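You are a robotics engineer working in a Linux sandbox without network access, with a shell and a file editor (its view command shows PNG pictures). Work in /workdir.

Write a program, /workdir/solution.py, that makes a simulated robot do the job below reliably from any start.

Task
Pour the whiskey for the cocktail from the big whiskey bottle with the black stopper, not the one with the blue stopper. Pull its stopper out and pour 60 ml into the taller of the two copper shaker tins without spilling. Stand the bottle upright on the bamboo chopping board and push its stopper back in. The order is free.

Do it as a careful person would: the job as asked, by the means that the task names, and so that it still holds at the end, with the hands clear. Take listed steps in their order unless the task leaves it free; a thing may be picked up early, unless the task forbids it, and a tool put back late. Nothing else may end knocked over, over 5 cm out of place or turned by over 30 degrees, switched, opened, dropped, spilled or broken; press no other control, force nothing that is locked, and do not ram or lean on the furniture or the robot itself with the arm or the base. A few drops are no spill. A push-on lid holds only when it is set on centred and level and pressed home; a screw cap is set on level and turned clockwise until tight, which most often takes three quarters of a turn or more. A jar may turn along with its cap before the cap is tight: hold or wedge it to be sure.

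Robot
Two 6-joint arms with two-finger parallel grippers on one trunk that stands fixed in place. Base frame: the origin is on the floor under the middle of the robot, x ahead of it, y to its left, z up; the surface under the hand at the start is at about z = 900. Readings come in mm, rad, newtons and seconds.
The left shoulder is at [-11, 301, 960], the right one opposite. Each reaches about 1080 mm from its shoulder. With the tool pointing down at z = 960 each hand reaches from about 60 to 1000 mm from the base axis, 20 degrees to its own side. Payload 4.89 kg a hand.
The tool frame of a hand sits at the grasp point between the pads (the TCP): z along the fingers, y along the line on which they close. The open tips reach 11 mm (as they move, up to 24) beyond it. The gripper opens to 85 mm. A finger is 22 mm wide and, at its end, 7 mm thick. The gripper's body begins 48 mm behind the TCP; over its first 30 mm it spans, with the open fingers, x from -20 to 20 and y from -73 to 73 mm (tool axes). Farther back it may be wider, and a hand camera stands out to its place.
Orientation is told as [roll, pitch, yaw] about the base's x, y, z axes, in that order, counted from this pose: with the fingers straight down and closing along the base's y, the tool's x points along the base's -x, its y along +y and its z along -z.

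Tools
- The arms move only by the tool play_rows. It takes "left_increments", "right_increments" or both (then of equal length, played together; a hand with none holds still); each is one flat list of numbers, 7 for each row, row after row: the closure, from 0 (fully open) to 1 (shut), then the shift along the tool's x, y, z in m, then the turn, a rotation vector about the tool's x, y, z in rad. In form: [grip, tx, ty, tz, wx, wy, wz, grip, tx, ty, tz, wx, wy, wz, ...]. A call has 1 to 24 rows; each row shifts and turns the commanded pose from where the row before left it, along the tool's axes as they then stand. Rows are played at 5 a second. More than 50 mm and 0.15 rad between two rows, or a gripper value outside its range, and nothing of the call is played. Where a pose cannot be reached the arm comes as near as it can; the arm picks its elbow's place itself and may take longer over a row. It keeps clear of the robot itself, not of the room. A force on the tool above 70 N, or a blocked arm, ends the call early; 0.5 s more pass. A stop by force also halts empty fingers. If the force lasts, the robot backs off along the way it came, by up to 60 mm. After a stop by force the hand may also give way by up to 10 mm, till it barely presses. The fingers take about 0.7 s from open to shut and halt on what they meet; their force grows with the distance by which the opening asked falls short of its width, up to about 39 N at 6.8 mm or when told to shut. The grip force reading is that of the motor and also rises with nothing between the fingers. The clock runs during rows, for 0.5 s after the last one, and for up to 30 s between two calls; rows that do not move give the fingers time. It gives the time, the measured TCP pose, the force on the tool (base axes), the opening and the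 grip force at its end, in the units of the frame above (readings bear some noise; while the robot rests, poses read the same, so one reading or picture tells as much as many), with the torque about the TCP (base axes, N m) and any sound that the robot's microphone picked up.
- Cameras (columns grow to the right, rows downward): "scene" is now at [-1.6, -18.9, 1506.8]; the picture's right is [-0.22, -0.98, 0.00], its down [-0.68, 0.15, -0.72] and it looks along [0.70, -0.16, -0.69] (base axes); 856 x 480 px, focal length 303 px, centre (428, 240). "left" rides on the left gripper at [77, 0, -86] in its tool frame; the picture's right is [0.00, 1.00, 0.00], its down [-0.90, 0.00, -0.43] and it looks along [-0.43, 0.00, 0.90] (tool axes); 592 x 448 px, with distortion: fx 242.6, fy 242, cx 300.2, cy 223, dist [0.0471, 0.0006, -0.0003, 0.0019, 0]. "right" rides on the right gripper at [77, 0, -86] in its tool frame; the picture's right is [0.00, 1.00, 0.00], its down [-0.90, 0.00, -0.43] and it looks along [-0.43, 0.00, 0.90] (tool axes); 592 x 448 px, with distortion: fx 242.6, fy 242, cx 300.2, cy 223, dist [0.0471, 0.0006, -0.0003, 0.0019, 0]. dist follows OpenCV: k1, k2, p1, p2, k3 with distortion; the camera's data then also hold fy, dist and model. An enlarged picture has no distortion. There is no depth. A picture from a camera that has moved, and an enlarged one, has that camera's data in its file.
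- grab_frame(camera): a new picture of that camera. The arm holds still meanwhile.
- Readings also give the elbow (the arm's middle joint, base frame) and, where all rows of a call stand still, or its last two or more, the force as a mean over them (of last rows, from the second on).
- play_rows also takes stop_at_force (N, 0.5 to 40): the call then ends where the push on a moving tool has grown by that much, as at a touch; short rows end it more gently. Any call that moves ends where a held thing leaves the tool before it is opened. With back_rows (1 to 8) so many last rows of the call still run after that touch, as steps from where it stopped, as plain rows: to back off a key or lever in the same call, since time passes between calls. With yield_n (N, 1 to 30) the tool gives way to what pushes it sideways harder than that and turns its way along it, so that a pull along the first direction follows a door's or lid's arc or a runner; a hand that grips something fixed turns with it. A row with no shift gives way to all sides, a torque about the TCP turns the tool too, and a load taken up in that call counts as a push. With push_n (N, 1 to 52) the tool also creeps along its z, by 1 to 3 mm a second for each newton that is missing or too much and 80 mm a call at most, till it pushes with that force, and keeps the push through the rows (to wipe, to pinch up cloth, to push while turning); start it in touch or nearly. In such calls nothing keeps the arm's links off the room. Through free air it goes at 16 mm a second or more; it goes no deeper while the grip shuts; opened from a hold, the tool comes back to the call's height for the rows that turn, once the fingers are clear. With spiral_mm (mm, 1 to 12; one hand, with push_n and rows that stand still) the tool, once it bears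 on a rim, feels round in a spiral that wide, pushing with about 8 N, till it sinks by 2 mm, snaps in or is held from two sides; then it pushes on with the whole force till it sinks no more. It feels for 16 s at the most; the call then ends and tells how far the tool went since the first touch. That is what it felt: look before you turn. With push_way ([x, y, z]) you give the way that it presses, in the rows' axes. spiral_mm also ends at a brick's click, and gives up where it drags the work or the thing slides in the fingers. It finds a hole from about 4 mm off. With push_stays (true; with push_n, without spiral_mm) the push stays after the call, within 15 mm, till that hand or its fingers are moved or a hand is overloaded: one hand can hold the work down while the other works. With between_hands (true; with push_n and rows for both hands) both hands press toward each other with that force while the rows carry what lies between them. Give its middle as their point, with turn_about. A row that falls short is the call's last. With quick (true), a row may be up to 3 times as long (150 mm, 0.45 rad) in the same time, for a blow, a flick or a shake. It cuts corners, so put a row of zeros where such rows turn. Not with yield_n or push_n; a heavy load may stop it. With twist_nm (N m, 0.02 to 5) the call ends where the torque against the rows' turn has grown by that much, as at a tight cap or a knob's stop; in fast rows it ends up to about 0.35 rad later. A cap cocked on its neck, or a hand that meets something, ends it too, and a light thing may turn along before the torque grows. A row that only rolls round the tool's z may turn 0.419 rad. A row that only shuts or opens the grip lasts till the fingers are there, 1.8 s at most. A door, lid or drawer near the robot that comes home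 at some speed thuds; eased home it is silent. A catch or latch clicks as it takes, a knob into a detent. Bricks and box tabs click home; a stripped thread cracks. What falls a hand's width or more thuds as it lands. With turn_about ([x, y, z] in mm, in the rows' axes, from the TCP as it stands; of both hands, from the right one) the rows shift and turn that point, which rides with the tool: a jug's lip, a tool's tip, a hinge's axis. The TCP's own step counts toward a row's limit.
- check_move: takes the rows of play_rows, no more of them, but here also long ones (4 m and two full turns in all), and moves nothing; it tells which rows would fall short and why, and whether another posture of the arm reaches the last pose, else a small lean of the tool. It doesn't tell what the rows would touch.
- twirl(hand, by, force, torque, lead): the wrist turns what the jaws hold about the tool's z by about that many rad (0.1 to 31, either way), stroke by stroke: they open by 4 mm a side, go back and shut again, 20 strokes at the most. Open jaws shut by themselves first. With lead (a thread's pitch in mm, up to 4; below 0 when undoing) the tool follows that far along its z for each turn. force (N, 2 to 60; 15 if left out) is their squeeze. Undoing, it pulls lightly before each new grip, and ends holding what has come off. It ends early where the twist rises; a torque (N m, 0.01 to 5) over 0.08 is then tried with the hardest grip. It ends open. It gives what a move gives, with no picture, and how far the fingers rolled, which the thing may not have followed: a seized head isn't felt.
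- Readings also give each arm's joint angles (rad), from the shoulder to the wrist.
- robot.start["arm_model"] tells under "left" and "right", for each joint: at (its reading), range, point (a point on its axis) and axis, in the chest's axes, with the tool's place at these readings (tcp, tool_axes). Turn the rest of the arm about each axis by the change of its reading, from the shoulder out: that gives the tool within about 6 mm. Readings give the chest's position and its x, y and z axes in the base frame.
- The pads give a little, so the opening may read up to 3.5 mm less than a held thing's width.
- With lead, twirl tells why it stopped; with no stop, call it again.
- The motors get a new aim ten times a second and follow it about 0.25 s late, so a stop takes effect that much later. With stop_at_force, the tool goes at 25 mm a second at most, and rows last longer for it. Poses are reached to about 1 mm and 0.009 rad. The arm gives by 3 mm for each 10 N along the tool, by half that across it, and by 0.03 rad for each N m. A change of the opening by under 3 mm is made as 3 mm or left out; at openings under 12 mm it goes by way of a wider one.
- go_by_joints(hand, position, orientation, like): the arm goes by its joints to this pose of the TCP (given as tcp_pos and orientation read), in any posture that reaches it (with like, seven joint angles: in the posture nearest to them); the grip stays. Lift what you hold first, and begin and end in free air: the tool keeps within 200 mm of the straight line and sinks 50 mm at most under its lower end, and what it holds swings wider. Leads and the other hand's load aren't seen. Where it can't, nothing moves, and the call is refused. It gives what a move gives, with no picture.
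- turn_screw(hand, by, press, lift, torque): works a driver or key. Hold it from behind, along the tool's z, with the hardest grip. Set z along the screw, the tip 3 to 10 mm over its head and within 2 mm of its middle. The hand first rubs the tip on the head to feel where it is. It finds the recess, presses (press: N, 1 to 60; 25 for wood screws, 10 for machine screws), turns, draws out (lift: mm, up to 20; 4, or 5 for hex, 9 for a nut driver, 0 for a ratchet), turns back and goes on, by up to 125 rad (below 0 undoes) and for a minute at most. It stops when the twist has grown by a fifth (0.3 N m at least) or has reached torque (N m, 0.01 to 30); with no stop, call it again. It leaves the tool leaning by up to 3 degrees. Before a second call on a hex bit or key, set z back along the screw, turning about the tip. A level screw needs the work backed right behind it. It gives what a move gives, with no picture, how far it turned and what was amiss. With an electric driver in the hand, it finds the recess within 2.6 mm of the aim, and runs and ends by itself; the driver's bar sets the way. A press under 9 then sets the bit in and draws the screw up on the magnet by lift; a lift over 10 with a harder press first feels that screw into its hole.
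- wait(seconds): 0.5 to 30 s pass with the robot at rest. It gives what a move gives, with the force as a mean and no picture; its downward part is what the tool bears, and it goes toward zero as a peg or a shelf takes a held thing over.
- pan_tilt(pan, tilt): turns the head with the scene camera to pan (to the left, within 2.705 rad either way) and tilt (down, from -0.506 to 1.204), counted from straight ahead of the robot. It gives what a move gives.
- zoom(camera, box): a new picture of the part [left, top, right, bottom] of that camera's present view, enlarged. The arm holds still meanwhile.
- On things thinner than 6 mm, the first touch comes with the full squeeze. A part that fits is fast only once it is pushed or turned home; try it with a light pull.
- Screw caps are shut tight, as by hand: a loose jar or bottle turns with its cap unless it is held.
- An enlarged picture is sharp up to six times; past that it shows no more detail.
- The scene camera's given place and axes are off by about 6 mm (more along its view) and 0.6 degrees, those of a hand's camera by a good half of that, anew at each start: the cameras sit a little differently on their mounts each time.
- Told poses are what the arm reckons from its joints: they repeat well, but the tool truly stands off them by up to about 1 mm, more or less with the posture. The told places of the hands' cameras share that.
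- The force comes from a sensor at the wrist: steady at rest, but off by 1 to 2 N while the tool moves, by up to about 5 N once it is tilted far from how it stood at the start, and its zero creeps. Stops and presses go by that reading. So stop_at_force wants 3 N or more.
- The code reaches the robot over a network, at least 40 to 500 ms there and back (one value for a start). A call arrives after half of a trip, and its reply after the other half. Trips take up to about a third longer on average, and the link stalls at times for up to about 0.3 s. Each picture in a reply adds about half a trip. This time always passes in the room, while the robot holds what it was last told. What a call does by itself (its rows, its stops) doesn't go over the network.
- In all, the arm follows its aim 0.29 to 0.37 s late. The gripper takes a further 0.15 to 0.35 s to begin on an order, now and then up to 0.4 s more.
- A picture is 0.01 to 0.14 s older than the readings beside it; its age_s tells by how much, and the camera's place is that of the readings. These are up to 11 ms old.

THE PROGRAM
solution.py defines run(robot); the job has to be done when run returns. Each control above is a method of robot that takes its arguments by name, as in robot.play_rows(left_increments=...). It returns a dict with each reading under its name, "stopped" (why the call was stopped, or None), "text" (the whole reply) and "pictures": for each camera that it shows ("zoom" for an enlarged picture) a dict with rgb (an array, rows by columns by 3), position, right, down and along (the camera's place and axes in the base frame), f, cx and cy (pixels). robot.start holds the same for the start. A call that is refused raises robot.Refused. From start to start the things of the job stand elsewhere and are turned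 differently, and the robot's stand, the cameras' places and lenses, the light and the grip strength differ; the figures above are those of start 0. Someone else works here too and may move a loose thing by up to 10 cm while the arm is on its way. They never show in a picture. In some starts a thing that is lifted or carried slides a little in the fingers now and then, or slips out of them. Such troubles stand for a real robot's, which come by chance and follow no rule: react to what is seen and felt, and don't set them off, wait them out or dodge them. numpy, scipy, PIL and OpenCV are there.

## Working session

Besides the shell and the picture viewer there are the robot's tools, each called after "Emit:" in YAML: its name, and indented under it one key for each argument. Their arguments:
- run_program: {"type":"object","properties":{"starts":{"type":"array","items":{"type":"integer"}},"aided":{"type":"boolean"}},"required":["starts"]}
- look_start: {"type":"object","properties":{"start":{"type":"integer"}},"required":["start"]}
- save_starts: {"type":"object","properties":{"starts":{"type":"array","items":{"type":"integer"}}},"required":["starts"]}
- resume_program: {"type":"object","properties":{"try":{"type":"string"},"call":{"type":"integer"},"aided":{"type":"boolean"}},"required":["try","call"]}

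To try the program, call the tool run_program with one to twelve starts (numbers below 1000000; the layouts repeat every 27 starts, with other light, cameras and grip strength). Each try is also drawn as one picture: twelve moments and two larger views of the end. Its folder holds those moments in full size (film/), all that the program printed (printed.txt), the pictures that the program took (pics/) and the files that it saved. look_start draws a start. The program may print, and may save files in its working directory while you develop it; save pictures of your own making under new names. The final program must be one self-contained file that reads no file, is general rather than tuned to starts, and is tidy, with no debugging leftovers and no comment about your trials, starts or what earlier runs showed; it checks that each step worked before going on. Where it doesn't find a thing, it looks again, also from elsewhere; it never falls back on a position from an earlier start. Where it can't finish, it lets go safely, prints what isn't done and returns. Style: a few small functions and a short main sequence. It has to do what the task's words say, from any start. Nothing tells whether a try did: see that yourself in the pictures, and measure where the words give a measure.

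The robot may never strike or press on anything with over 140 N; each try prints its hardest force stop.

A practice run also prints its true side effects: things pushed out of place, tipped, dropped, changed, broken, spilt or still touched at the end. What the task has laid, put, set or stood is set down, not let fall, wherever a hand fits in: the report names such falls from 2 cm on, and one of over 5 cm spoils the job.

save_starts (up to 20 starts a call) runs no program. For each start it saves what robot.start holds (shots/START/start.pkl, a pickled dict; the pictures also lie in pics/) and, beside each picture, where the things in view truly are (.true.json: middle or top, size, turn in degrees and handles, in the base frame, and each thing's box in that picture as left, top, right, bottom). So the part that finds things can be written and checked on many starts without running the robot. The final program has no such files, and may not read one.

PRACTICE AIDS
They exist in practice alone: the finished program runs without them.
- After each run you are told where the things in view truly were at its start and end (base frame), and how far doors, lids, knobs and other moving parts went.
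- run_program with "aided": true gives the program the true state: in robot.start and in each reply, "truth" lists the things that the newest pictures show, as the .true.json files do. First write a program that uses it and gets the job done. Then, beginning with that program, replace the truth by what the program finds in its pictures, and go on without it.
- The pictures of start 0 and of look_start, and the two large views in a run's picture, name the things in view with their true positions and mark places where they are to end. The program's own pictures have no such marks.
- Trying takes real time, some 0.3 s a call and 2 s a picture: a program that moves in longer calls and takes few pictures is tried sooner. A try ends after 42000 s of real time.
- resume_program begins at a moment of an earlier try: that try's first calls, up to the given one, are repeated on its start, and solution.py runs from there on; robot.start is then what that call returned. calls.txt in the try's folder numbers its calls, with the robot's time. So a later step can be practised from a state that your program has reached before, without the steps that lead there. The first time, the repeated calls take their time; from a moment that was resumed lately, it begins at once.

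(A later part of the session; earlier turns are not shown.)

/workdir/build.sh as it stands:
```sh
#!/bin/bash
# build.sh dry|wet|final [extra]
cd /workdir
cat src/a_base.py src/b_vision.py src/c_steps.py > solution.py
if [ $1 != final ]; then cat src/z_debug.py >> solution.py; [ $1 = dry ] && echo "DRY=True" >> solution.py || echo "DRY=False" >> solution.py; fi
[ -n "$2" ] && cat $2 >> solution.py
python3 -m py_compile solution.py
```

```bash
cd /workdir; cat src/c_steps.py
```

```text
# ---------------------------------------------------------------- moving the bottle

SIDE_PITCH = 20.0                           # any flatter, and the wrist comes down toward the counter
SIDE_GRIP = pose([-21, 0, 105], 0, SIDE_PITCH)      # the left hand on the bottle's body
ASIDE = pose([400, 330, 1330], 0, 90)       # the left hand out of the way
PARKED = pose([470, -470, 1380], 0, 90)     # the right hand out of the way
SHOW_AT = np.array([440.0, 0.0, 1440.0])    # the bottle's foot before the head camera
RIGHT_SHOULDER, RIGHT_REACH = np.array([-11.0, -301.0]), 660.0      # seen from above, for the hand over a stopper


class Scene:
    """The robot, and what is known of the things."""

    def __init__(self, robot):
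        self.robot = robot
        self.left, self.right = Hand(robot, "left"), Hand(robot, "right")
        self.cameras = Cameras(robot)
        self.eye_error = np.zeros(3)    # of the left hand's camera, in the hand's axes
        self.neighbours = []    # feet of the other bottles
        self.foot = None        # where the bottle stands, or last stood
        self.azimuth = None     # from which the left hand takes it there
        self.shunned = []       # azimuths from which that has failed
        self.ready = False      # it stands on the board with its wide side along that azimuth
        self.hold = None        # its pose in the left hand
        self.open = False       # its stopper is out
        self.tin = None         # the middle of the tall tin's rim
        self.scale = None       # true lengths on the held bottle over those that the head camera sees
        self.full = None        # the level's depth below the band before the first portion
        self.late = 0.0         # how much farther than reckoned the bottle has to be tipped
        self.beyond = None      # the tip whose yield has not been read yet
        self.poured = 0.0


def off_line(points, start, way, length):
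    """How far the points lie, seen from above, from the line that runs from start along way."""
    offset = (np.asarray(points) - start)[..., :2]
    along = np.clip(offset @ way[:2], 0, length)
    return np.linalg.norm(offset - along[..., None] * way[:2], axis=-1)


def check_eye(scene):
    """Take the left hand aside and find where its camera truly sits."""
    left = scene.left
    left.go(raised(left.aim, max(ASIDE[2, 3] - left.aim[2, 3], 0)), ASIDE, speed=32)
    for azimuth in (0, 25, -25):
        left.move(pose(ASIDE[:3, 3], azimuth, 90))
        error = find_eye_error(scene.cameras.look("left"), left.at)
        if error is not None and np.linalg.norm(error) < 20:
            scene.eye_error = error
            return


def survey(scene):
    """Find the three bottles with the head camera, else with the left hand's."""
    cameras = scene.cameras
    for y in (-100, 150, -350, None):
        if y is None:
            scene.left.move(pose([480, 150, 1400], -35, 60))
            picture = cameras.look("left")
        else:
            target = np.array([700, y, 1090])
            cameras.turn_head(target)
            picture = cameras.zoom("scene", target, 560)
        scene.foot = find_bottle(picture, OPEN_RYE if scene.open else RYE)
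        others = [find_bottle(picture, parts) for parts in (WHEAT, BITTERS)]
        scene.neighbours = [foot for foot in others if foot is not None]
        if scene.foot is not None:
            return
    raise Trouble("the bottle with the black stopper is not to be seen")


def sight_bottle(scene):
    """Look at the neck with the left hand's camera. Returns how far the bottle stands off."""
    picture = scene.cameras.look("left")
    near, eye = scene.foot + UP * BAND_Z, picture["position"]
    for reach in (170, 50):
        if reach == 50:
            picture = scene.cameras.zoom("left", near + UP * 12, 120)
        band = find_band(picture, near, reach, stoppered=not scene.open)
        if band is None:
            raise Trouble("the bottle's neck is not to be seen")
        near = eye + (band[0] - eye) * BAND_WIDTH / band[1]
    front = 1 - BAND_WIDTH / 2 / np.linalg.norm((near - eye)[:2])
    x, y, z = eye + (near - eye) * [1, 1, front] + scene.left.at[:3, :3] @ scene.eye_error - UP * BAND_Z
    before, scene.foot = scene.foot, np.array([x, y, min(COUNTER_Z, BOARD_Z, key=lambda top: abs(top - z))])
    return np.linalg.norm(scene.foot - before)


def neck_grip(foot, azimuth, pitch):
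    return drawn_back(pose(foot + UP * 232, azimuth, pitch), 3)


def plan_neck_grip(scene):
    """The azimuth and pitch of a grip that keeps clear of the other bottles and, if any does, is in reach."""
    def cost(azimuth):
        room = off_line([*scene.neighbours, np.zeros(3)], scene.foot, -heading(azimuth), 250).min()
        return abs(azimuth + 45) - 3 * min(room, 115) + 40 * scene.shunned.count(azimuth)

    azimuths = sorted(range(-85, -4, 10), key=cost)[:6]
    for spare, azimuth, pitch in product((16, 0), azimuths, (30, 22, 15)):
        grip = neck_grip(scene.foot + heading(azimuth) * spare, azimuth, pitch)
        if scene.left.reaches(drawn_back(grip, 170 + 2 * spare), grip, raised(grip, 40)):
            return azimuth, pitch
    return azimuths[0], 15


def close_in(scene):
    """Go toward the neck, looking twice on the way. Returns the grip's pose."""
    for _ in range(5):
        scene.azimuth, pitch = plan_neck_grip(scene)
        for distance in (170, 60):
            scene.left.move(drawn_back(neck_grip(scene.foot, scene.azimuth, pitch), distance))
            if sight_bottle(scene) > 13:
                break
        else:
            return neck_grip(scene.foot, scene.azimuth, pitch)
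    raise Trouble("the bottle does not stay in its place")


def lift_by_neck(scene):
    left = scene.left
    left.jaws(70)
    grip = close_in(scene)
    left.move(drawn_back(grip, 45))
    if left.feel(grip, 6, speed=5):
        raise Trouble("the hand met something on its way to the neck")
    left.jaws(0)
    if not left.holds(NECK_GAP):
        raise Trouble("the fingers missed the neck")
    bottle = pose(scene.foot, scene.azimuth)
    scene.hold = np.linalg.inv(grip) @ bottle
    carry(scene, raised(bottle, 25), speed=8)
    height = next((h for h in (310, 200, 120, 70) if left.reaches(raised(grip, h + 10))), 25)
    carry(scene, raised(bottle, height), drawn_back(raised(bottle, 310), 160 * (height < 310)))
    if only_stopper_in(left):
        raise Trouble("the bottle has slipped away under its stopper")


def only_stopper_in(hand):
    """Tells whether a raised hand has lost the bottle's weight and kept the stopper."""
    return "pop" in hand.heard and hand.gap < STOPPER_GAP + 3 and hand.force[2] > -3.5


def carry(scene, *places, speed=26.0):
    """Move the held bottle through these poses of its own."""
    gap = scene.left.gap
    scene.left.move(*(place @ np.linalg.inv(scene.hold) for place in places), speed=speed)
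    if not scene.left.holds(gap):
        raise Trouble("the bottle slipped out")


def measure_turn(scene):
    """The angle from the hand's azimuth to the bottle's wide side, from three outlines."""
    foot, turns, scales = SHOW_AT - UP * 125, np.arange(-90.0, 90.0), np.linspace(0.94, 1.06, 25)[:, None]
    misfit = (40 * (scales - 1)) ** 2
    scene.cameras.turn_head(SHOW_AT)
    for azimuth in (-20, -62, -104):
        carry(scene, pose(foot, azimuth))
        picture = scene.cameras.zoom("scene", foot + UP * 120, 330)
        width = np.ptp(find_outline(picture, foot, (60, 130)))
        misfit = misfit + (scales * outline_width(azimuth + turns - 90, foot[0] - picture["position"][0]) - width) ** 2
    if misfit.min() > 40:
        raise Trouble("the bottle's outline does not fit its shape")
    return turns[misfit.min(0).argmin()]


def look_at_board(scene):
    for y in (100, 300, -100):
        board = find_board(scene.cameras.turn_head([550, y, BOARD_Z]))
        if board is not None and len(board[0]):
            return board
    raise Trouble("no free place is to be seen on the chopping board")


def choose_place(scene, turn):
    """A free place on the board, the azimuth for the grip on the body there, and that of the neck grip."""
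    places, room, clutter = look_at_board(scene)
    stretch = np.maximum(np.linalg.norm(places[:, :2] - RIGHT_SHOULDER, axis=1) - RIGHT_REACH, 0)
    options = []
    for azimuth in range(-95, -14, 5):
        neck_azimuth = (azimuth - turn + 145) % 180 - 145
        lanes = [off_line([*clutter, np.zeros(3)], place, -heading(azimuth), 300).min() for place in places]
        strain = 0.1 * abs(azimuth + 60) + max(abs(neck_azimuth + 55) - 45, 0)
        worth = np.minimum(room, 80) + np.minimum(lanes, 55) - 0.05 * places[:, 1] - strain - 2 * stretch
        for x in (490, 530, 570):
            best = (worth - 0.05 * np.abs(places[:, 0] - x)).argmax()
            options.append((0.05 * x - worth[best], azimuth, neck_azimuth, best))
    for _, azimuth, neck_azimuth, best in sorted(options):
        place = places[best]
        down = pose(place, neck_azimuth) @ np.linalg.inv(scene.hold)
        cramped = place + [-30, 10, 0]
        views = [body_view(cramped, a) for a in (neck_azimuth, azimuth)]
        if scene.left.reaches(down, *views, drawn_back(pose(cramped, azimuth), 80) @ SIDE_GRIP):
            return place, azimuth, neck_azimuth
    raise Trouble("no free place on the chopping board is in reach")


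def let_go(scene):
    """Loosen the grip, sink by as much as the bottle has slid so that no finger hooks the stopper, and leave."""
    left = scene.left
    slid = (left.at @ scene.hold)[2, 3] - scene.foot[2]
    left.jaws(left.gap + 7)
    left.go(raised(left.aim, -np.clip(slid, 0, 12)), speed=5)
    left.jaws(85)
    scene.hold = None
    left.go(pose(-heading(scene.azimuth) * 80) @ left.aim)


def turn_in_fingers(scene):
    """How far the bottle has tipped forward in the grip on its body."""
    return SIDE_PITCH - np.degrees(np.arcsin(scene.hold[2, 0]))


def set_down(scene, feel_from=110):
    """Lower the held bottle over scene.foot till it bears, and let it go."""
    tilt = max(turn_in_fingers(scene), 0) if scene.ready else 0     # the hand goes no flatter than it gripped
    left, place = scene.left, pose(scene.foot, scene.azimuth, tilt)
    height = min((left.at @ scene.hold)[2, 3] - scene.foot[2], 300)
    carry(scene, raised(place, height), raised(place, min(height, feel_from)), speed=22)
    left.rest()
    hanging = left.force[2]
    for goal, speed in ((min(height, 30), 5), (-20, 2), (-20, 2), (-20, 2)):
        if left.feel(raised(place, goal) @ np.linalg.inv(scene.hold), 5, speed):
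            left.go(raised(left.aim, -2.5))
            left.rest()
            if left.force[2] > hanging + 4:
                return let_go(scene)
    raise Trouble("nothing was felt under the bottle")


def bring_to_board(scene):
    """Stand the bottle on the board with a narrow side toward the left hand."""
    check_eye(scene)
    survey(scene)
    lift_by_neck(scene)
    scene.foot, azimuth, scene.azimuth = choose_place(scene, measure_turn(scene))
    set_down(scene)
    scene.azimuth, scene.ready = azimuth, True


def body_view(foot, azimuth):
    """Where the left hand looks from before it takes the body."""
    return pose(foot, azimuth) @ pose([-98, 0, 110]) @ SIDE_GRIP


def locate_bottle(scene):
    """Go round the bottle on the board to its narrow side and sight it from there."""
    now = np.degrees(np.arctan2(scene.left.aim[1, 0], scene.left.aim[0, 0]))
    scene.left.move(*(body_view(scene.foot, azimuth) for azimuth in np.linspace(now, scene.azimuth, 5)))
    if sight_bottle(scene) > 28:
        raise Trouble("the bottle has been moved")
    scene.foot[2] = BOARD_Z


def take_body(scene):
    """Grip the bottle across its thickness as it stands on the board."""
    left = scene.left
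    if scene.hold is not None:
        return
    if not scene.ready:
        bring_to_board(scene)
    locate_bottle(scene)
    bottle = pose(scene.foot, scene.azimuth)
    left.move(drawn_back(bottle, 80) @ SIDE_GRIP, drawn_back(bottle, 55) @ SIDE_GRIP)
    left.feel(bottle @ SIDE_GRIP, 5, speed=4)
    if np.linalg.norm((left.at - bottle @ SIDE_GRIP)[:3, 3]) > 6:
        raise Trouble("the hand met something on its way to the body")
    left.jaws(0)
    if not left.holds(BODY_GAP):
        raise Trouble("the fingers do not lie flat on the bottle")
    scene.hold = np.linalg.inv(left.at) @ bottle


# ---------------------------------------------------------------- the stopper

def draw_stopper(scene):
    take_body(scene)
    if scene.open:
        return
    right = scene.right
    grip = pose(scene.foot + UP * (STOPPER_TOP + 3), scene.azimuth, 90)
    right.move(raised(grip, 65), raised(grip, 35))
    if right.feel(grip, 6, speed=5):
        raise Trouble("the hand met something on its way to the stopper")
    right.jaws(0)
    if not right.holds(STOPPER_GAP):
        raise Trouble("the fingers missed the stopper")
    right.move(raised(grip, 45), speed=3)
    if not right.holds(STOPPER_GAP):
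        raise Trouble("the stopper slipped out of the fingers")
    scene.open = True
    right.go(raised(grip, 65), PARKED, speed=32)


def take_over_stopper(scene):
    """Take a stopper that rides on the left hand's fingers, its bottle gone, into the right hand."""
    left, right = scene.left, scene.right
    level = pose([460, -20, 1240], -60)
    grip = level @ pose([6, 0, 31], 0, 90)
    left.move(raised(left.aim, max(1240 - left.aim[2, 3], 0)), level, speed=18)
    right.move(raised(grip, 40), grip)
    right.jaws(0)
    left.jaws(85)
    scene.open, scene.hold, scene.ready, left.heard = True, None, False, ""
    right.move(raised(grip, 40), PARKED)
    if not right.holds(STOPPER_GAP):
        raise Trouble("the fingers missed the stopper")


def measure_cork(scene):
    """Show the stopper to the head camera. Returns the pose of the cork's tip in the right hand."""
    place = np.array([430.0, -200.0, 1410.0])
    x, y, z = place - scene.cameras.turn_head(place)["position"]
    sight = pose(place, np.degrees(np.arctan2(y, x)), np.degrees(np.arctan2(-z, np.hypot(x, y))))
    scene.right.move(sight @ pose([0, 0, 0], -90, 90))
    if not scene.right.holds(STOPPER_GAP):
        raise Trouble("the stopper slipped out of the fingers")
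    return find_cork(scene.cameras.zoom("scene", place - UP * 17, 140), scene.right.at)


def snapped(hand):
    return hand.heard.rfind("snap") > hand.heard.rfind("pop")


def seat_stopper(scene):
    """Feel the cork into the mouth, push it down and let it go."""
    right = scene.right
    touch = pose(scene.foot + UP * MOUTH_Z, scene.azimuth) @ np.linalg.inv(measure_cork(scene))
    right.move(raised(touch, 45), raised(touch, 20))
    right.rest()
    if not right.feel(raised(touch, -25), 5, speed=2):
        raise Trouble("the bottle was not felt under the cork")
    pushes = [{"push_n": 9}, {"push_n": 25, "spiral_mm": 7}]
    while right.at[2, 3] > touch[2, 3] - 10 and not snapped(right):
        if not pushes or not right.holds(STOPPER_GAP):
            raise Trouble("the cork did not find the mouth")
        right.play([right.aim] * 6, push_way=list(-right.at[2, :3] @ TOOL_AXES), **pushes.pop(0))
    if not snapped(right) and np.linalg.norm((right.at[:3, 3] - scene.foot)[:2]) > 14:
        raise Trouble("the cork sank beside the neck")
    right.jaws(70)
    scene.open = False
    right.go(raised(right.aim, 50))


def push_stopper(scene):
    right = scene.right
    scene.open = scene.open and right.holds(STOPPER_GAP)    # else it has to be seen in the neck
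    take_body(scene)
    if scene.open:
        seat_stopper(scene)
    if not snapped(right):
        top = pose(scene.foot + UP * (STOPPER_TOP + 24), scene.azimuth, 90)
        right.move(raised(top, 35))
        right.jaws(0)
        right.feel(raised(top, -10), 5, speed=2)
        right.play([right.aim] * 10, push_n=50)
        right.go(raised(top, 35))
    if not snapped(right):
        raise Trouble("the stopper did not snap home")
    right.go(PARKED, speed=32)
    let_go(scene)
    locate_bottle(scene)


# ---------------------------------------------------------------- pouring

READY_TILT = 68.0       # short of pouring, however full the bottle is
PORTION_ML, TOP_UP_ML = 33.0, 6.0       # the largest portion, and what is left for the last


def flow_tilt(ullage):
    """The tilt at which whiskey starts to run when its level stands that far below the band."""
    return 78.7 + (ullage - 85.5) / 5.25


def tilt_for(portion):
    """How far beyond that tilt one tip has to go to pour so many ml."""
    return (max(portion, 0) / 3.65) ** (2 / 3)


def sight_band(scene, picture):
    """Where the head camera sees the front of the held bottle's band."""
    neck = (scene.left.at @ scene.hold @ [0, 0, BAND_Z, 1])[:3]
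    band = find_band(picture, neck + np.cross(UP, sideways(picture, neck)) * BAND_WIDTH / 2, 60)
    if band is None or abs(band[0][2] - neck[2]) > 40:
        raise Trouble("the bottle has slid far in the fingers")
    return band[0]


def lift_by_body(scene):
    take_body(scene)
    go_to_tin(scene)
    carry(scene, pose(scene.foot + UP * 25, scene.azimuth), speed=8)
    carry(scene, pose(scene.foot + UP * 200, scene.azimuth))
    neck = scene.foot + UP * (200 + BAND_Z)
    scene.cameras.turn_head(neck)
    sight_band(scene, scene.cameras.zoom("scene", neck, 220))


def read_ullage(scene):
    """Hold the bottle up straight, however it has slid. Returns the level's depth below the band."""
    left = scene.left
    for _ in range(3):
        carry(scene, pose(SHOW_AT, -90))
        scene.cameras.turn_head(SHOW_AT + UP * 110)
        left.rest()
        foot = (left.at @ scene.hold)[:3, 3]
        picture = scene.cameras.zoom("scene", foot + UP * 125, 350)
        band, edges = sight_band(scene, picture), find_outline(picture, foot, (25, 60))
        offset = (band - foot) @ sideways(picture, foot) - edges.mean()
        scale = scene.scale or outline_width(0, foot[0] - picture["position"][0]) / np.ptp(edges)
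        neck = pose(true_place(picture, left.at, [foot[0], *band[1:]], scale), -90, np.degrees(-offset / (BAND_Z - 42)))
        before, scene.hold = scene.hold, np.linalg.inv(left.at) @ neck @ pose(-UP * BAND_Z)
        if np.linalg.norm(turn_between(before, scene.hold)) < 0.025 and abs(before - scene.hold)[:3, 3].max() < 6:
            scene.scale = scale
            return scale * (band[2] - find_level(picture, foot, edges[0] + 0.45 * offset))
    raise Trouble("the bottle keeps sliding in the fingers")


def go_to_tin(scene):
    """Find the tall tin with the right hand's camera and bring that hand to watch it."""
    for shift in ([0, 0, 0], [60, 170, 0], [-60, -130, 0]):
        scene.right.move(pose(shift) @ PARKED)
        scene.tin = find_tin(scene.cameras.look("right"), [520, -280], 330)
        if scene.tin is not None:
            scene.right.move(pose(scene.tin + [60, -190, 250], 0, 90))
            tin_stays(scene)
            return
    raise Trouble("the tall shaker tin is not to be seen")


def tin_stays(scene):
    """Look at the tin again; tells whether it stands where it stood."""
    tin = find_tin(scene.cameras.look("right"), scene.tin, 150)
    if tin is None:
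        raise Trouble("the tall shaker tin is not to be seen")
    before, scene.tin = scene.tin, tin
    return np.linalg.norm(tin - before) < 8


def over_tin(scene, tilt):
    """The bottle's pose with its neck just over the tin's rim and its body clear of the other bottles."""
    azimuth = max((-90, -75, -60, -45), key=lambda a: min(
        off_line([*scene.neighbours, np.zeros(3)], scene.tin, -heading(a), 270).min(), 90))
    return pose(scene.tin - heading(azimuth) * TIN_RADIUS + UP * 38, azimuth, tilt) @ pose(-UP * (MOUTH_Z - 34))


def check_grip(scene):
    """A bottle that has slid far would swing or fall when tipped."""
    forward, _, upward = (np.linalg.inv(scene.hold) - SIDE_GRIP)[:3, 3]
    if forward < -11 or abs(upward) > 15 or abs(turn_in_fingers(scene)) > 6:
        raise Trouble("the bottle has slid far in the fingers")


def true_up(scene, most=9):
    """Take the held bottle's tilt from a picture. Tells whether it was about as believed."""
    bottle = scene.left.at @ scene.hold
    middle = (bottle @ [0, 0, 125, 1])[:3]
    scene.cameras.turn_head(middle)
    lean = find_lean(scene.cameras.zoom("scene", middle, 230), bottle, most)
    scene.hold = pose([0, 0, 0], 0, lean) @ scene.hold
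    return abs(lean) < 1.5


def lower_to_tin(scene):
    """Bring the neck over the tin, tipped a little short of pouring."""
    check_grip(scene)
    for _ in range(4):
        carry(scene, raised(over_tin(scene, 50), 190))
        if not tin_stays(scene):
            continue
        carry(scene, raised(over_tin(scene, READY_TILT), 50), over_tin(scene, READY_TILT), speed=18)
        for _ in range(3):
            steady = true_up(scene)
            check_grip(scene)
            if not tin_stays(scene):
                break
            if steady:
                return
            carry(scene, over_tin(scene, READY_TILT))
        carry(scene, raised(scene.left.at @ scene.hold, 130))
    raise Trouble("the tin or the bottle does not stay in its place")


def tip(scene, start, beyond):
    """Tip the bottle for a moment that far beyond the tilt at which it starts to run."""
    rise = (1 - np.cos(np.linspace(0, np.pi, 6))) / 2
    up = np.r_[np.linspace(READY_TILT, start - 8, 5)[:-1], start - 8 + (beyond + 8) * rise]
    places = [over_tin(scene, tilt) for tilt in np.r_[up[1:], [up[-1]] * 3, up[::-1]]]
    if scene.left.play([place @ np.linalg.inv(scene.hold) for place in places]):
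        scene.left.go(places[0] @ np.linalg.inv(scene.hold))


def gauge(scene):
    """Read how much has been poured, and learn from what the last tip gave. Returns the level's depth."""
    ullage = read_ullage(scene)
    scene.full = scene.full or ullage
    before, scene.poured = scene.poured, (ullage - scene.full) * ML_PER_MM
    if scene.beyond:    # warily upward, as too much cannot be taken back
        scene.late += min(0.6 * (scene.beyond - tilt_for(scene.poured - before)), 0.3)
    scene.beyond = None
    return ullage


def pour(scene):
    """Pour in portions, each sized from the level that the one before has left."""
    lift_by_body(scene)
    for _ in range(10):
        ullage = gauge(scene)
        missing = WANTED_ML - scene.poured
        if missing < 3:
            return set_down(scene)
        lower_to_tin(scene)
        scene.beyond = tilt_for(missing if missing < 2 * TOP_UP_ML else min(missing - TOP_UP_ML, PORTION_ML))
        tip(scene, flow_tilt(ullage) + scene.late, scene.beyond)
        if not true_up(scene):      # it has swung in the fingers, so this tip teaches nothing
            scene.beyond = None
        carry(scene, raised(over_tin(scene, READY_TILT), 50), raised(over_tin(scene, 50), 190), speed=20)
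    raise Trouble("the whiskey does not run")


# ---------------------------------------------------------------- the job

def recover(scene):
    """After a trouble: stand the bottle down if it is held, and bring both hands clear."""
    left, right = scene.left, scene.right
    if not scene.open:
        right.jaws(70)
    right.go(raised(right.aim, max(1265 - right.aim[2, 3], 0)), PARKED)
    if scene.hold is not None:
        left.jaws(0)
    if scene.hold is None or left.gap < 15:
        left.jaws(85)
        left.go(drawn_back(left.aim, 85))
        scene.hold, scene.ready = None, False
        scene.shunned.append(scene.azimuth)
        return
    offset = (left.at @ scene.hold)[:3, 3] - scene.foot
    if offset[2] > 20 and only_stopper_in(left):
        return take_over_stopper(scene)
    if np.linalg.norm(offset[:2]) > 30:
        left.go(raised(left.aim, np.clip(300 - offset[2], 0, 190)))
        if scene.ready:     # held by its body, it may have swung in the fingers
            carry(scene, pose(SHOW_AT, -90))
            with suppress(Trouble):
                true_up(scene, most=40)
    elif offset[2] < 3:
        return let_go(scene)
    set_down(scene, feel_from=300)


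def lay_stopper_down(scene):
    """Put a stopper that has not gone back down on the counter."""
    right = scene.right
    right.move(PARKED)
    low = pose(find_bare_counter(scene.cameras.look("right")) + UP * 70, 0, 90)
    right.move(raised(low, 200), low)
    if not right.feel(raised(low, -50), 4):
        raise Trouble("the counter was not felt under the stopper")
    right.jaws(50)
    right.go(raised(low, 200))


def attempt(scene, step):
    """Do a step, recovering and starting it afresh after a trouble. Tells whether it was done."""
    for _ in range(3 if step is recover else 12):
        try:
            step(scene)
            return True
        except (Trouble, scene.robot.Refused) as trouble:
            print("Trouble:", trouble)
            if step is not recover and not attempt(scene, recover):
                break
    return False


def run(robot):
    scene = Scene(robot)
    scene.right.go(PARKED, speed=32)
    opened = attempt(scene, draw_stopper)
    poured = opened and attempt(scene, pour)
    closed = opened and attempt(scene, push_stopper)
    if scene.open and scene.right.holds(STOPPER_GAP):
        attempt(scene, lay_stopper_down)
    print(f"Measured out: {scene.poured:.0f} ml.")
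    if not poured:
        print(f"Not done: pouring {WANTED_ML:.0f} ml into the tall tin.")
    if not closed:
        print("Not done: standing the bottle on the board with its stopper pushed back in.")
```

```bash
cd /workdir; awk 'length>118 {print FILENAME": "FNR": "length}' src/a_base.py src/b_vision.py src/c_steps.py; cat src/z_debug.py | head -100; python3 -m pyflakes solution.py 2>&1 | head; cat tinml.py; cat resume_head.py
```

```text
src/b_vision.py: 137: 120
src/b_vision.py: 163: 119
src/b_vision.py: 280: 119
src/c_steps.py: 161: 119
src/c_steps.py: 412: 120


# ======== development only
np.set_printoptions(legacy='1.25', precision=1, suppress=True, linewidth=200)
import traceback, builtins
LOG = open('log.txt', 'w')
def print(*a):
    builtins.print(*a, file=LOG, flush=True)
    if str(a[0]).startswith(('Trouble', 'END', 'Not done', 'Traceback')): builtins.print(*[str(x)[-300:] for x in a])
class Spy:
    def __init__(s, robot):
        s.robot, s.start, s.n, s.truth, s.r = robot, robot.start, 0, {}, dict(robot.start)
        s.Refused = robot.Refused; s.fresh = {}
    def __getattr__(s, name):
        def call(**kw):
            r = getattr(s.robot, name)(**kw); s.n += 1
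            if 'time' in r: s.r = r
            s.fresh = {}
            for t in r.get('truth', []):
                k = t['name']
                if k == 'cork stopper' and abs((t['yaw'] - 142)) < 2 and t['centre'][2] == 1158 and t['centre'][0] > 690 and t['centre'][1] < -150: continue
                s.truth[k] = s.fresh[k] = t
            extra = {k: v for k, v in r.items() if not k.startswith(('left_', 'right_', 'left j', 'right j', 'chest', 'head', 'time', 'text', 'pictures', 'truth', 'taken', 'every', 'stopped in')) and v is not None and 'times;' not in k and name != 'check_move'}
            if 'leant' in r.get('text', ''): print('Trouble LEANT', s.n)
            if 'as much as was asked' in extra.get('stopped', ''): extra['stopped'] = extra['stopped'][:17] + ' touch'
            opts = {k: v for k, v in kw.items() if 'increments' not in k and k != 'push_way'} if name == 'play_rows' else {}
            if extra or opts:
                h = 'left' if 'left_increments' in kw else 'right'
                print(f'   #{s.n} t={s.r["time"]} {name} {opts} {h}', r.get(h + '_tcp_pos'), 'F', r.get(h + '_force'), 'gap', r.get(h + '_finger_gap'), str(extra)[:330])
            if name == 'grab_frame' or name == 'zoom':
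                for k, h in (('rye whiskey bottle', 'left'), ('cork stopper', 'right')):
                    H = getattr(SC[0], h) if SC else None
                    if k in s.fresh and H is not None and H.closure == 1:
                        t = s.fresh[k]; p = (np.linalg.inv(H.at) @ [*t['centre'], 1])[:3]
                        if h not in LAST or np.linalg.norm(p - LAST[h]) > 2:
                            LAST[h] = p; print(f'   #{s.n} t={s.r["time"]} in {h}', p, 'tilt', t['tilt'], 'yaw', t['yaw'], 'gap', H.gap)
            return r
        return call
SC = []; SPY = []; LAST = {}
def _trace(name, after=None):
    f = globals()[name]
    def g(*a, **k):
        n0 = SPY[0].n; out = f(*a, **k)
        print(f'{name} #{n0}-{SPY[0].n} t={SPY[0].r["time"]}', after(out, *a) if after else '')
        return out
    globals()[name] = g
def _err(k, p):
    t = SPY[0].truth.get(k)
    return None if t is None or p is None else (np.array(p) - t['centre'])[:2]
def _rye():
    t = SPY[0].truth.get('rye whiskey bottle'); return t and (t['centre'], t['yaw'], t['tilt'])
def _cork():
    t = SPY[0].truth.get('cork stopper')
    return t and ((np.linalg.inv(SC[0].right.at) @ [*t['centre'], 1])[:3], t['tilt'])
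_init = Scene.__init__
def _i(self, robot): _init(self, robot); SC.append(self)
Scene.__init__ = _i
_trace('survey', lambda o, s: ('err', _err('rye whiskey bottle', s.foot), s.neighbours))
_trace('sight_bottle', lambda o, s: (round(float(o), 1), 'err', _err('rye whiskey bottle', s.foot), _rye()))
_trace('locate_bottle', lambda o, s: ('err', _err('rye whiskey bottle', s.foot)))
_trace('plan_neck_grip', lambda o, s: o)
_trace('measure_turn', lambda o, s: (o, 'true', _rye() and (_rye()[1] + 104 + 90) % 180 - 90))
_trace('choose_place', lambda o, s, t: o)
_trace('measure_cork', lambda o, s: ('tip', o[:3, 3], 'middle', (o @ [0, 0, 16.5, 1])[:3], 'tilt', round(float(np.degrees(o[2, 2])), 1), 'true', _cork()))
_trace('tin_stays', lambda o, s: (o, 'err', _err('large copper shaker tin', s.tin)))
_trace('find_lean', lambda o, p, b, m: ('lean', round(float(o), 2), 'believed', round(float(np.degrees(np.arccos(b[2, 2]))), 2), 'true', _rye()))
_trace('find_eye_error', lambda o, p, h: o)
_trace('set_down')
_trace('read_ullage', lambda o, s: ('ullage', round(float(o), 2), 'ml', round(float((o - (s.full or o)) * ML_PER_MM), 1), 'grip', (np.linalg.inv(s.hold) - SIDE_GRIP)[[0, 2], 3], round(float(turn_in_fingers(s)), 1), 'hold', (s.hold @ [0, 0, 129, 1])[:3], 'true', _rye() and (np.linalg.inv(s.left.at) @ [*_rye()[0], 1])[:3]))
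_trace('draw_stopper')
_trace('push_stopper', lambda o, s: s.right.heard)
_outline = find_outline
def find_outline(*a):
    o = _outline(*a); print('      outline', o, round(float(np.ptp(o)), 1)); return o
_jaws = Hand.jaws
def _j(s, o):
    _jaws(s, o)
    if o == 0: print('   shut', s.side, s.gap, s.force)
Hand.jaws = _j
_tip = tip
def tip(scene, start, beyond):
    print('tip #%d start' % SPY[0].n, round(start, 2), 'beyond', round(beyond, 2), 'poured', round(scene.poured, 1))
    if DRY:
        scene.beyond = None
        _tip(scene, 77, -7); globals()['WANTED_ML'] = -100
    else:
        _tip(scene, start, beyond)
        print('   after tip:')
_run = run
def run(robot):
    SPY.append(Spy(robot))
    try:
        _run(SPY[0])
        s = SC[0]
        if not DRY and not s.open and s.tin is not None:
            s.right.move(PARKED, pose(s.tin + [77, 0, 130], 0, 90)); s.cameras.look('right'); s.cameras.zoom('right', s.tin, 130)
            s.right.move(PARKED)
    except Exception: print(traceback.format_exc())
    t = SPY[0].truth.get('cork stopper')
    print('END poured', round(SC[0].poured, 1), 'heard', SC[0].right.heard, t and (t['centre'], t['tilt']))
python3.13: No module named pyflakes
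from dev import *
import sys,re
from scipy.ndimage import gaussian_filter1d as g1
def ring(p,c,r0,half,score,n=180):
    for it in range(4):
        a=np.linspace(0,2*np.pi,n,endpoint=False)[:,None]; r=np.arange(r0-half,r0+half,.02)[None]
        P=np.stack([c[0]+r*np.cos(a),c[1]+r*np.sin(a),0*r*a+1076],-1)
        S=score(sample(p,P,p['rgb'].astype(np.float32)))
        d=g1(g1(S,12,axis=1,order=1,mode='nearest'),1,axis=0,mode='wrap'); rr=r[0][d.argmax(1)]
        A=np.c_[np.ones(n),np.cos(a),np.sin(a)]; k=np.ones(n,bool)
        for _ in range(6):
            x=np.linalg.lstsq(A[k],rr[k],rcond=None)[0]; e=np.abs(rr-A@x); k=e<=np.percentile(e,65)
        r0,c=x[0],c+x[1:]; half=max(half*.55,1.0)
    return c,r0,e[k].mean()
def ml(z):
    p=pic(z); d=p['along']+0; 
    u=np.array([p['rgb'].shape[1]/2-p['cx'],p['rgb'].shape[0]/2-p['cy']])/p['f']; ray=p['along']+u[0]*p['right']+u[1]*p['down']
    c=(p['position']+ray*(1076-p['position'][2])/ray[2])[:2]
    c,R,e1=ring(p,c,45,7,lambda S:S.sum(-1))
    c,R,e1=ring(p,c,R,1,lambda S:S.sum(-1))
    H=p['position'][2]-1076; r0=31.3*H/(H*44.8/R+155)
    c2,r,e2=min((ring(p,c+o,r0+.2,1.2,lambda S:S[...,2]/(S.sum(-1)+10)) for o in [np.array([a,b]) for a in (-3,-1.5,0,1.5,3,4.5) for b in (-3,-1.5,0,1.5,3,4.5)]),key=lambda t:t[2])
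    k=44.8/R; Hc=(p['position'][2]-1076)*k; rho=r*k
    dd=Hc*(44.8-rho)/(rho+0.0865*Hc); h=175.4-dd
    return np.pi*h*(29.6**2+29.6*.0865*h+(.0865*h)**2/3)/1000,R,r,e1,e2
if __name__=='__main__':
  for d in sorted(glob.glob(sys.argv[1])):
    z=sorted(glob.glob(d+'/pics/*zoom.png'))[-1]
    print(d,'tin %.1f R %.2f r %.2f res %.2f %.2f'%ml(z),[l.split()[2] for l in open(d+'/printed.txt') if l.startswith('END')])
from PIL import Image
def resumed(robot, run_dir, foot, azimuth, neighbours, tin):
    SPY.append(Spy(robot)); r = SPY[0]
    r.start = dict(robot.start, pictures={n: {'rgb': np.array(Image.open(f'/workdir/runs/{run_dir}/pics/000_{n}.png').convert('RGB'))} for n in ('scene', 'left', 'right')})
    s = Scene(r); s.left.closure = s.right.closure = 1.0; s.right.heard = 'pop'
    s.foot, s.azimuth, s.ready, s.open = np.array(foot, float), azimuth, True, True
    s.neighbours = [np.array([*n, 900.]) for n in neighbours]; s.tin = np.array([*tin, 1076.])
    return s
def finish(s):
    print('END push', attempt(s, push_stopper))
    s.right.move(PARKED, pose(s.tin + [77, 0, 130], 0, 90)); s.cameras.look('right'); s.cameras.zoom('right', s.tin, 130); s.right.move(PARKED)
    print('END poured', round(s.poured, 1), s.right.heard)
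```

```bash
cd /workdir; ./build.sh final && cp solution.py final.py && cp solution.py final_v2.py && tail -20 solution.py && grep -n "print(" solution.py
```

```text
        except (Trouble, scene.robot.Refused) as trouble:
            print("Trouble:", trouble)
            if step is not recover and not attempt(scene, recover):
                break
    return False


def run(robot):
    scene = Scene(robot)
    scene.right.go(PARKED, speed=32)
    opened = attempt(scene, draw_stopper)
    poured = opened and attempt(scene, pour)
    closed = opened and attempt(scene, push_stopper)
    if scene.open and scene.right.holds(STOPPER_GAP):
        attempt(scene, lay_stopper_down)
    print(f"Measured out: {scene.poured:.0f} ml.")
    if not poured:
        print(f"Not done: pouring {WANTED_ML:.0f} ml into the tall tin.")
    if not closed:
        print("Not done: standing the bottle on the board with its stopper pushed back in.")
1026:            print("Trouble:", trouble)
1040:    print(f"Measured out: {scene.poured:.0f} ml.")
1042:        print(f"Not done: pouring {WANTED_ML:.0f} ml into the tall tin.")
1044:        print("Not done: standing the bottle on the board with its stopper pushed back in.")
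```

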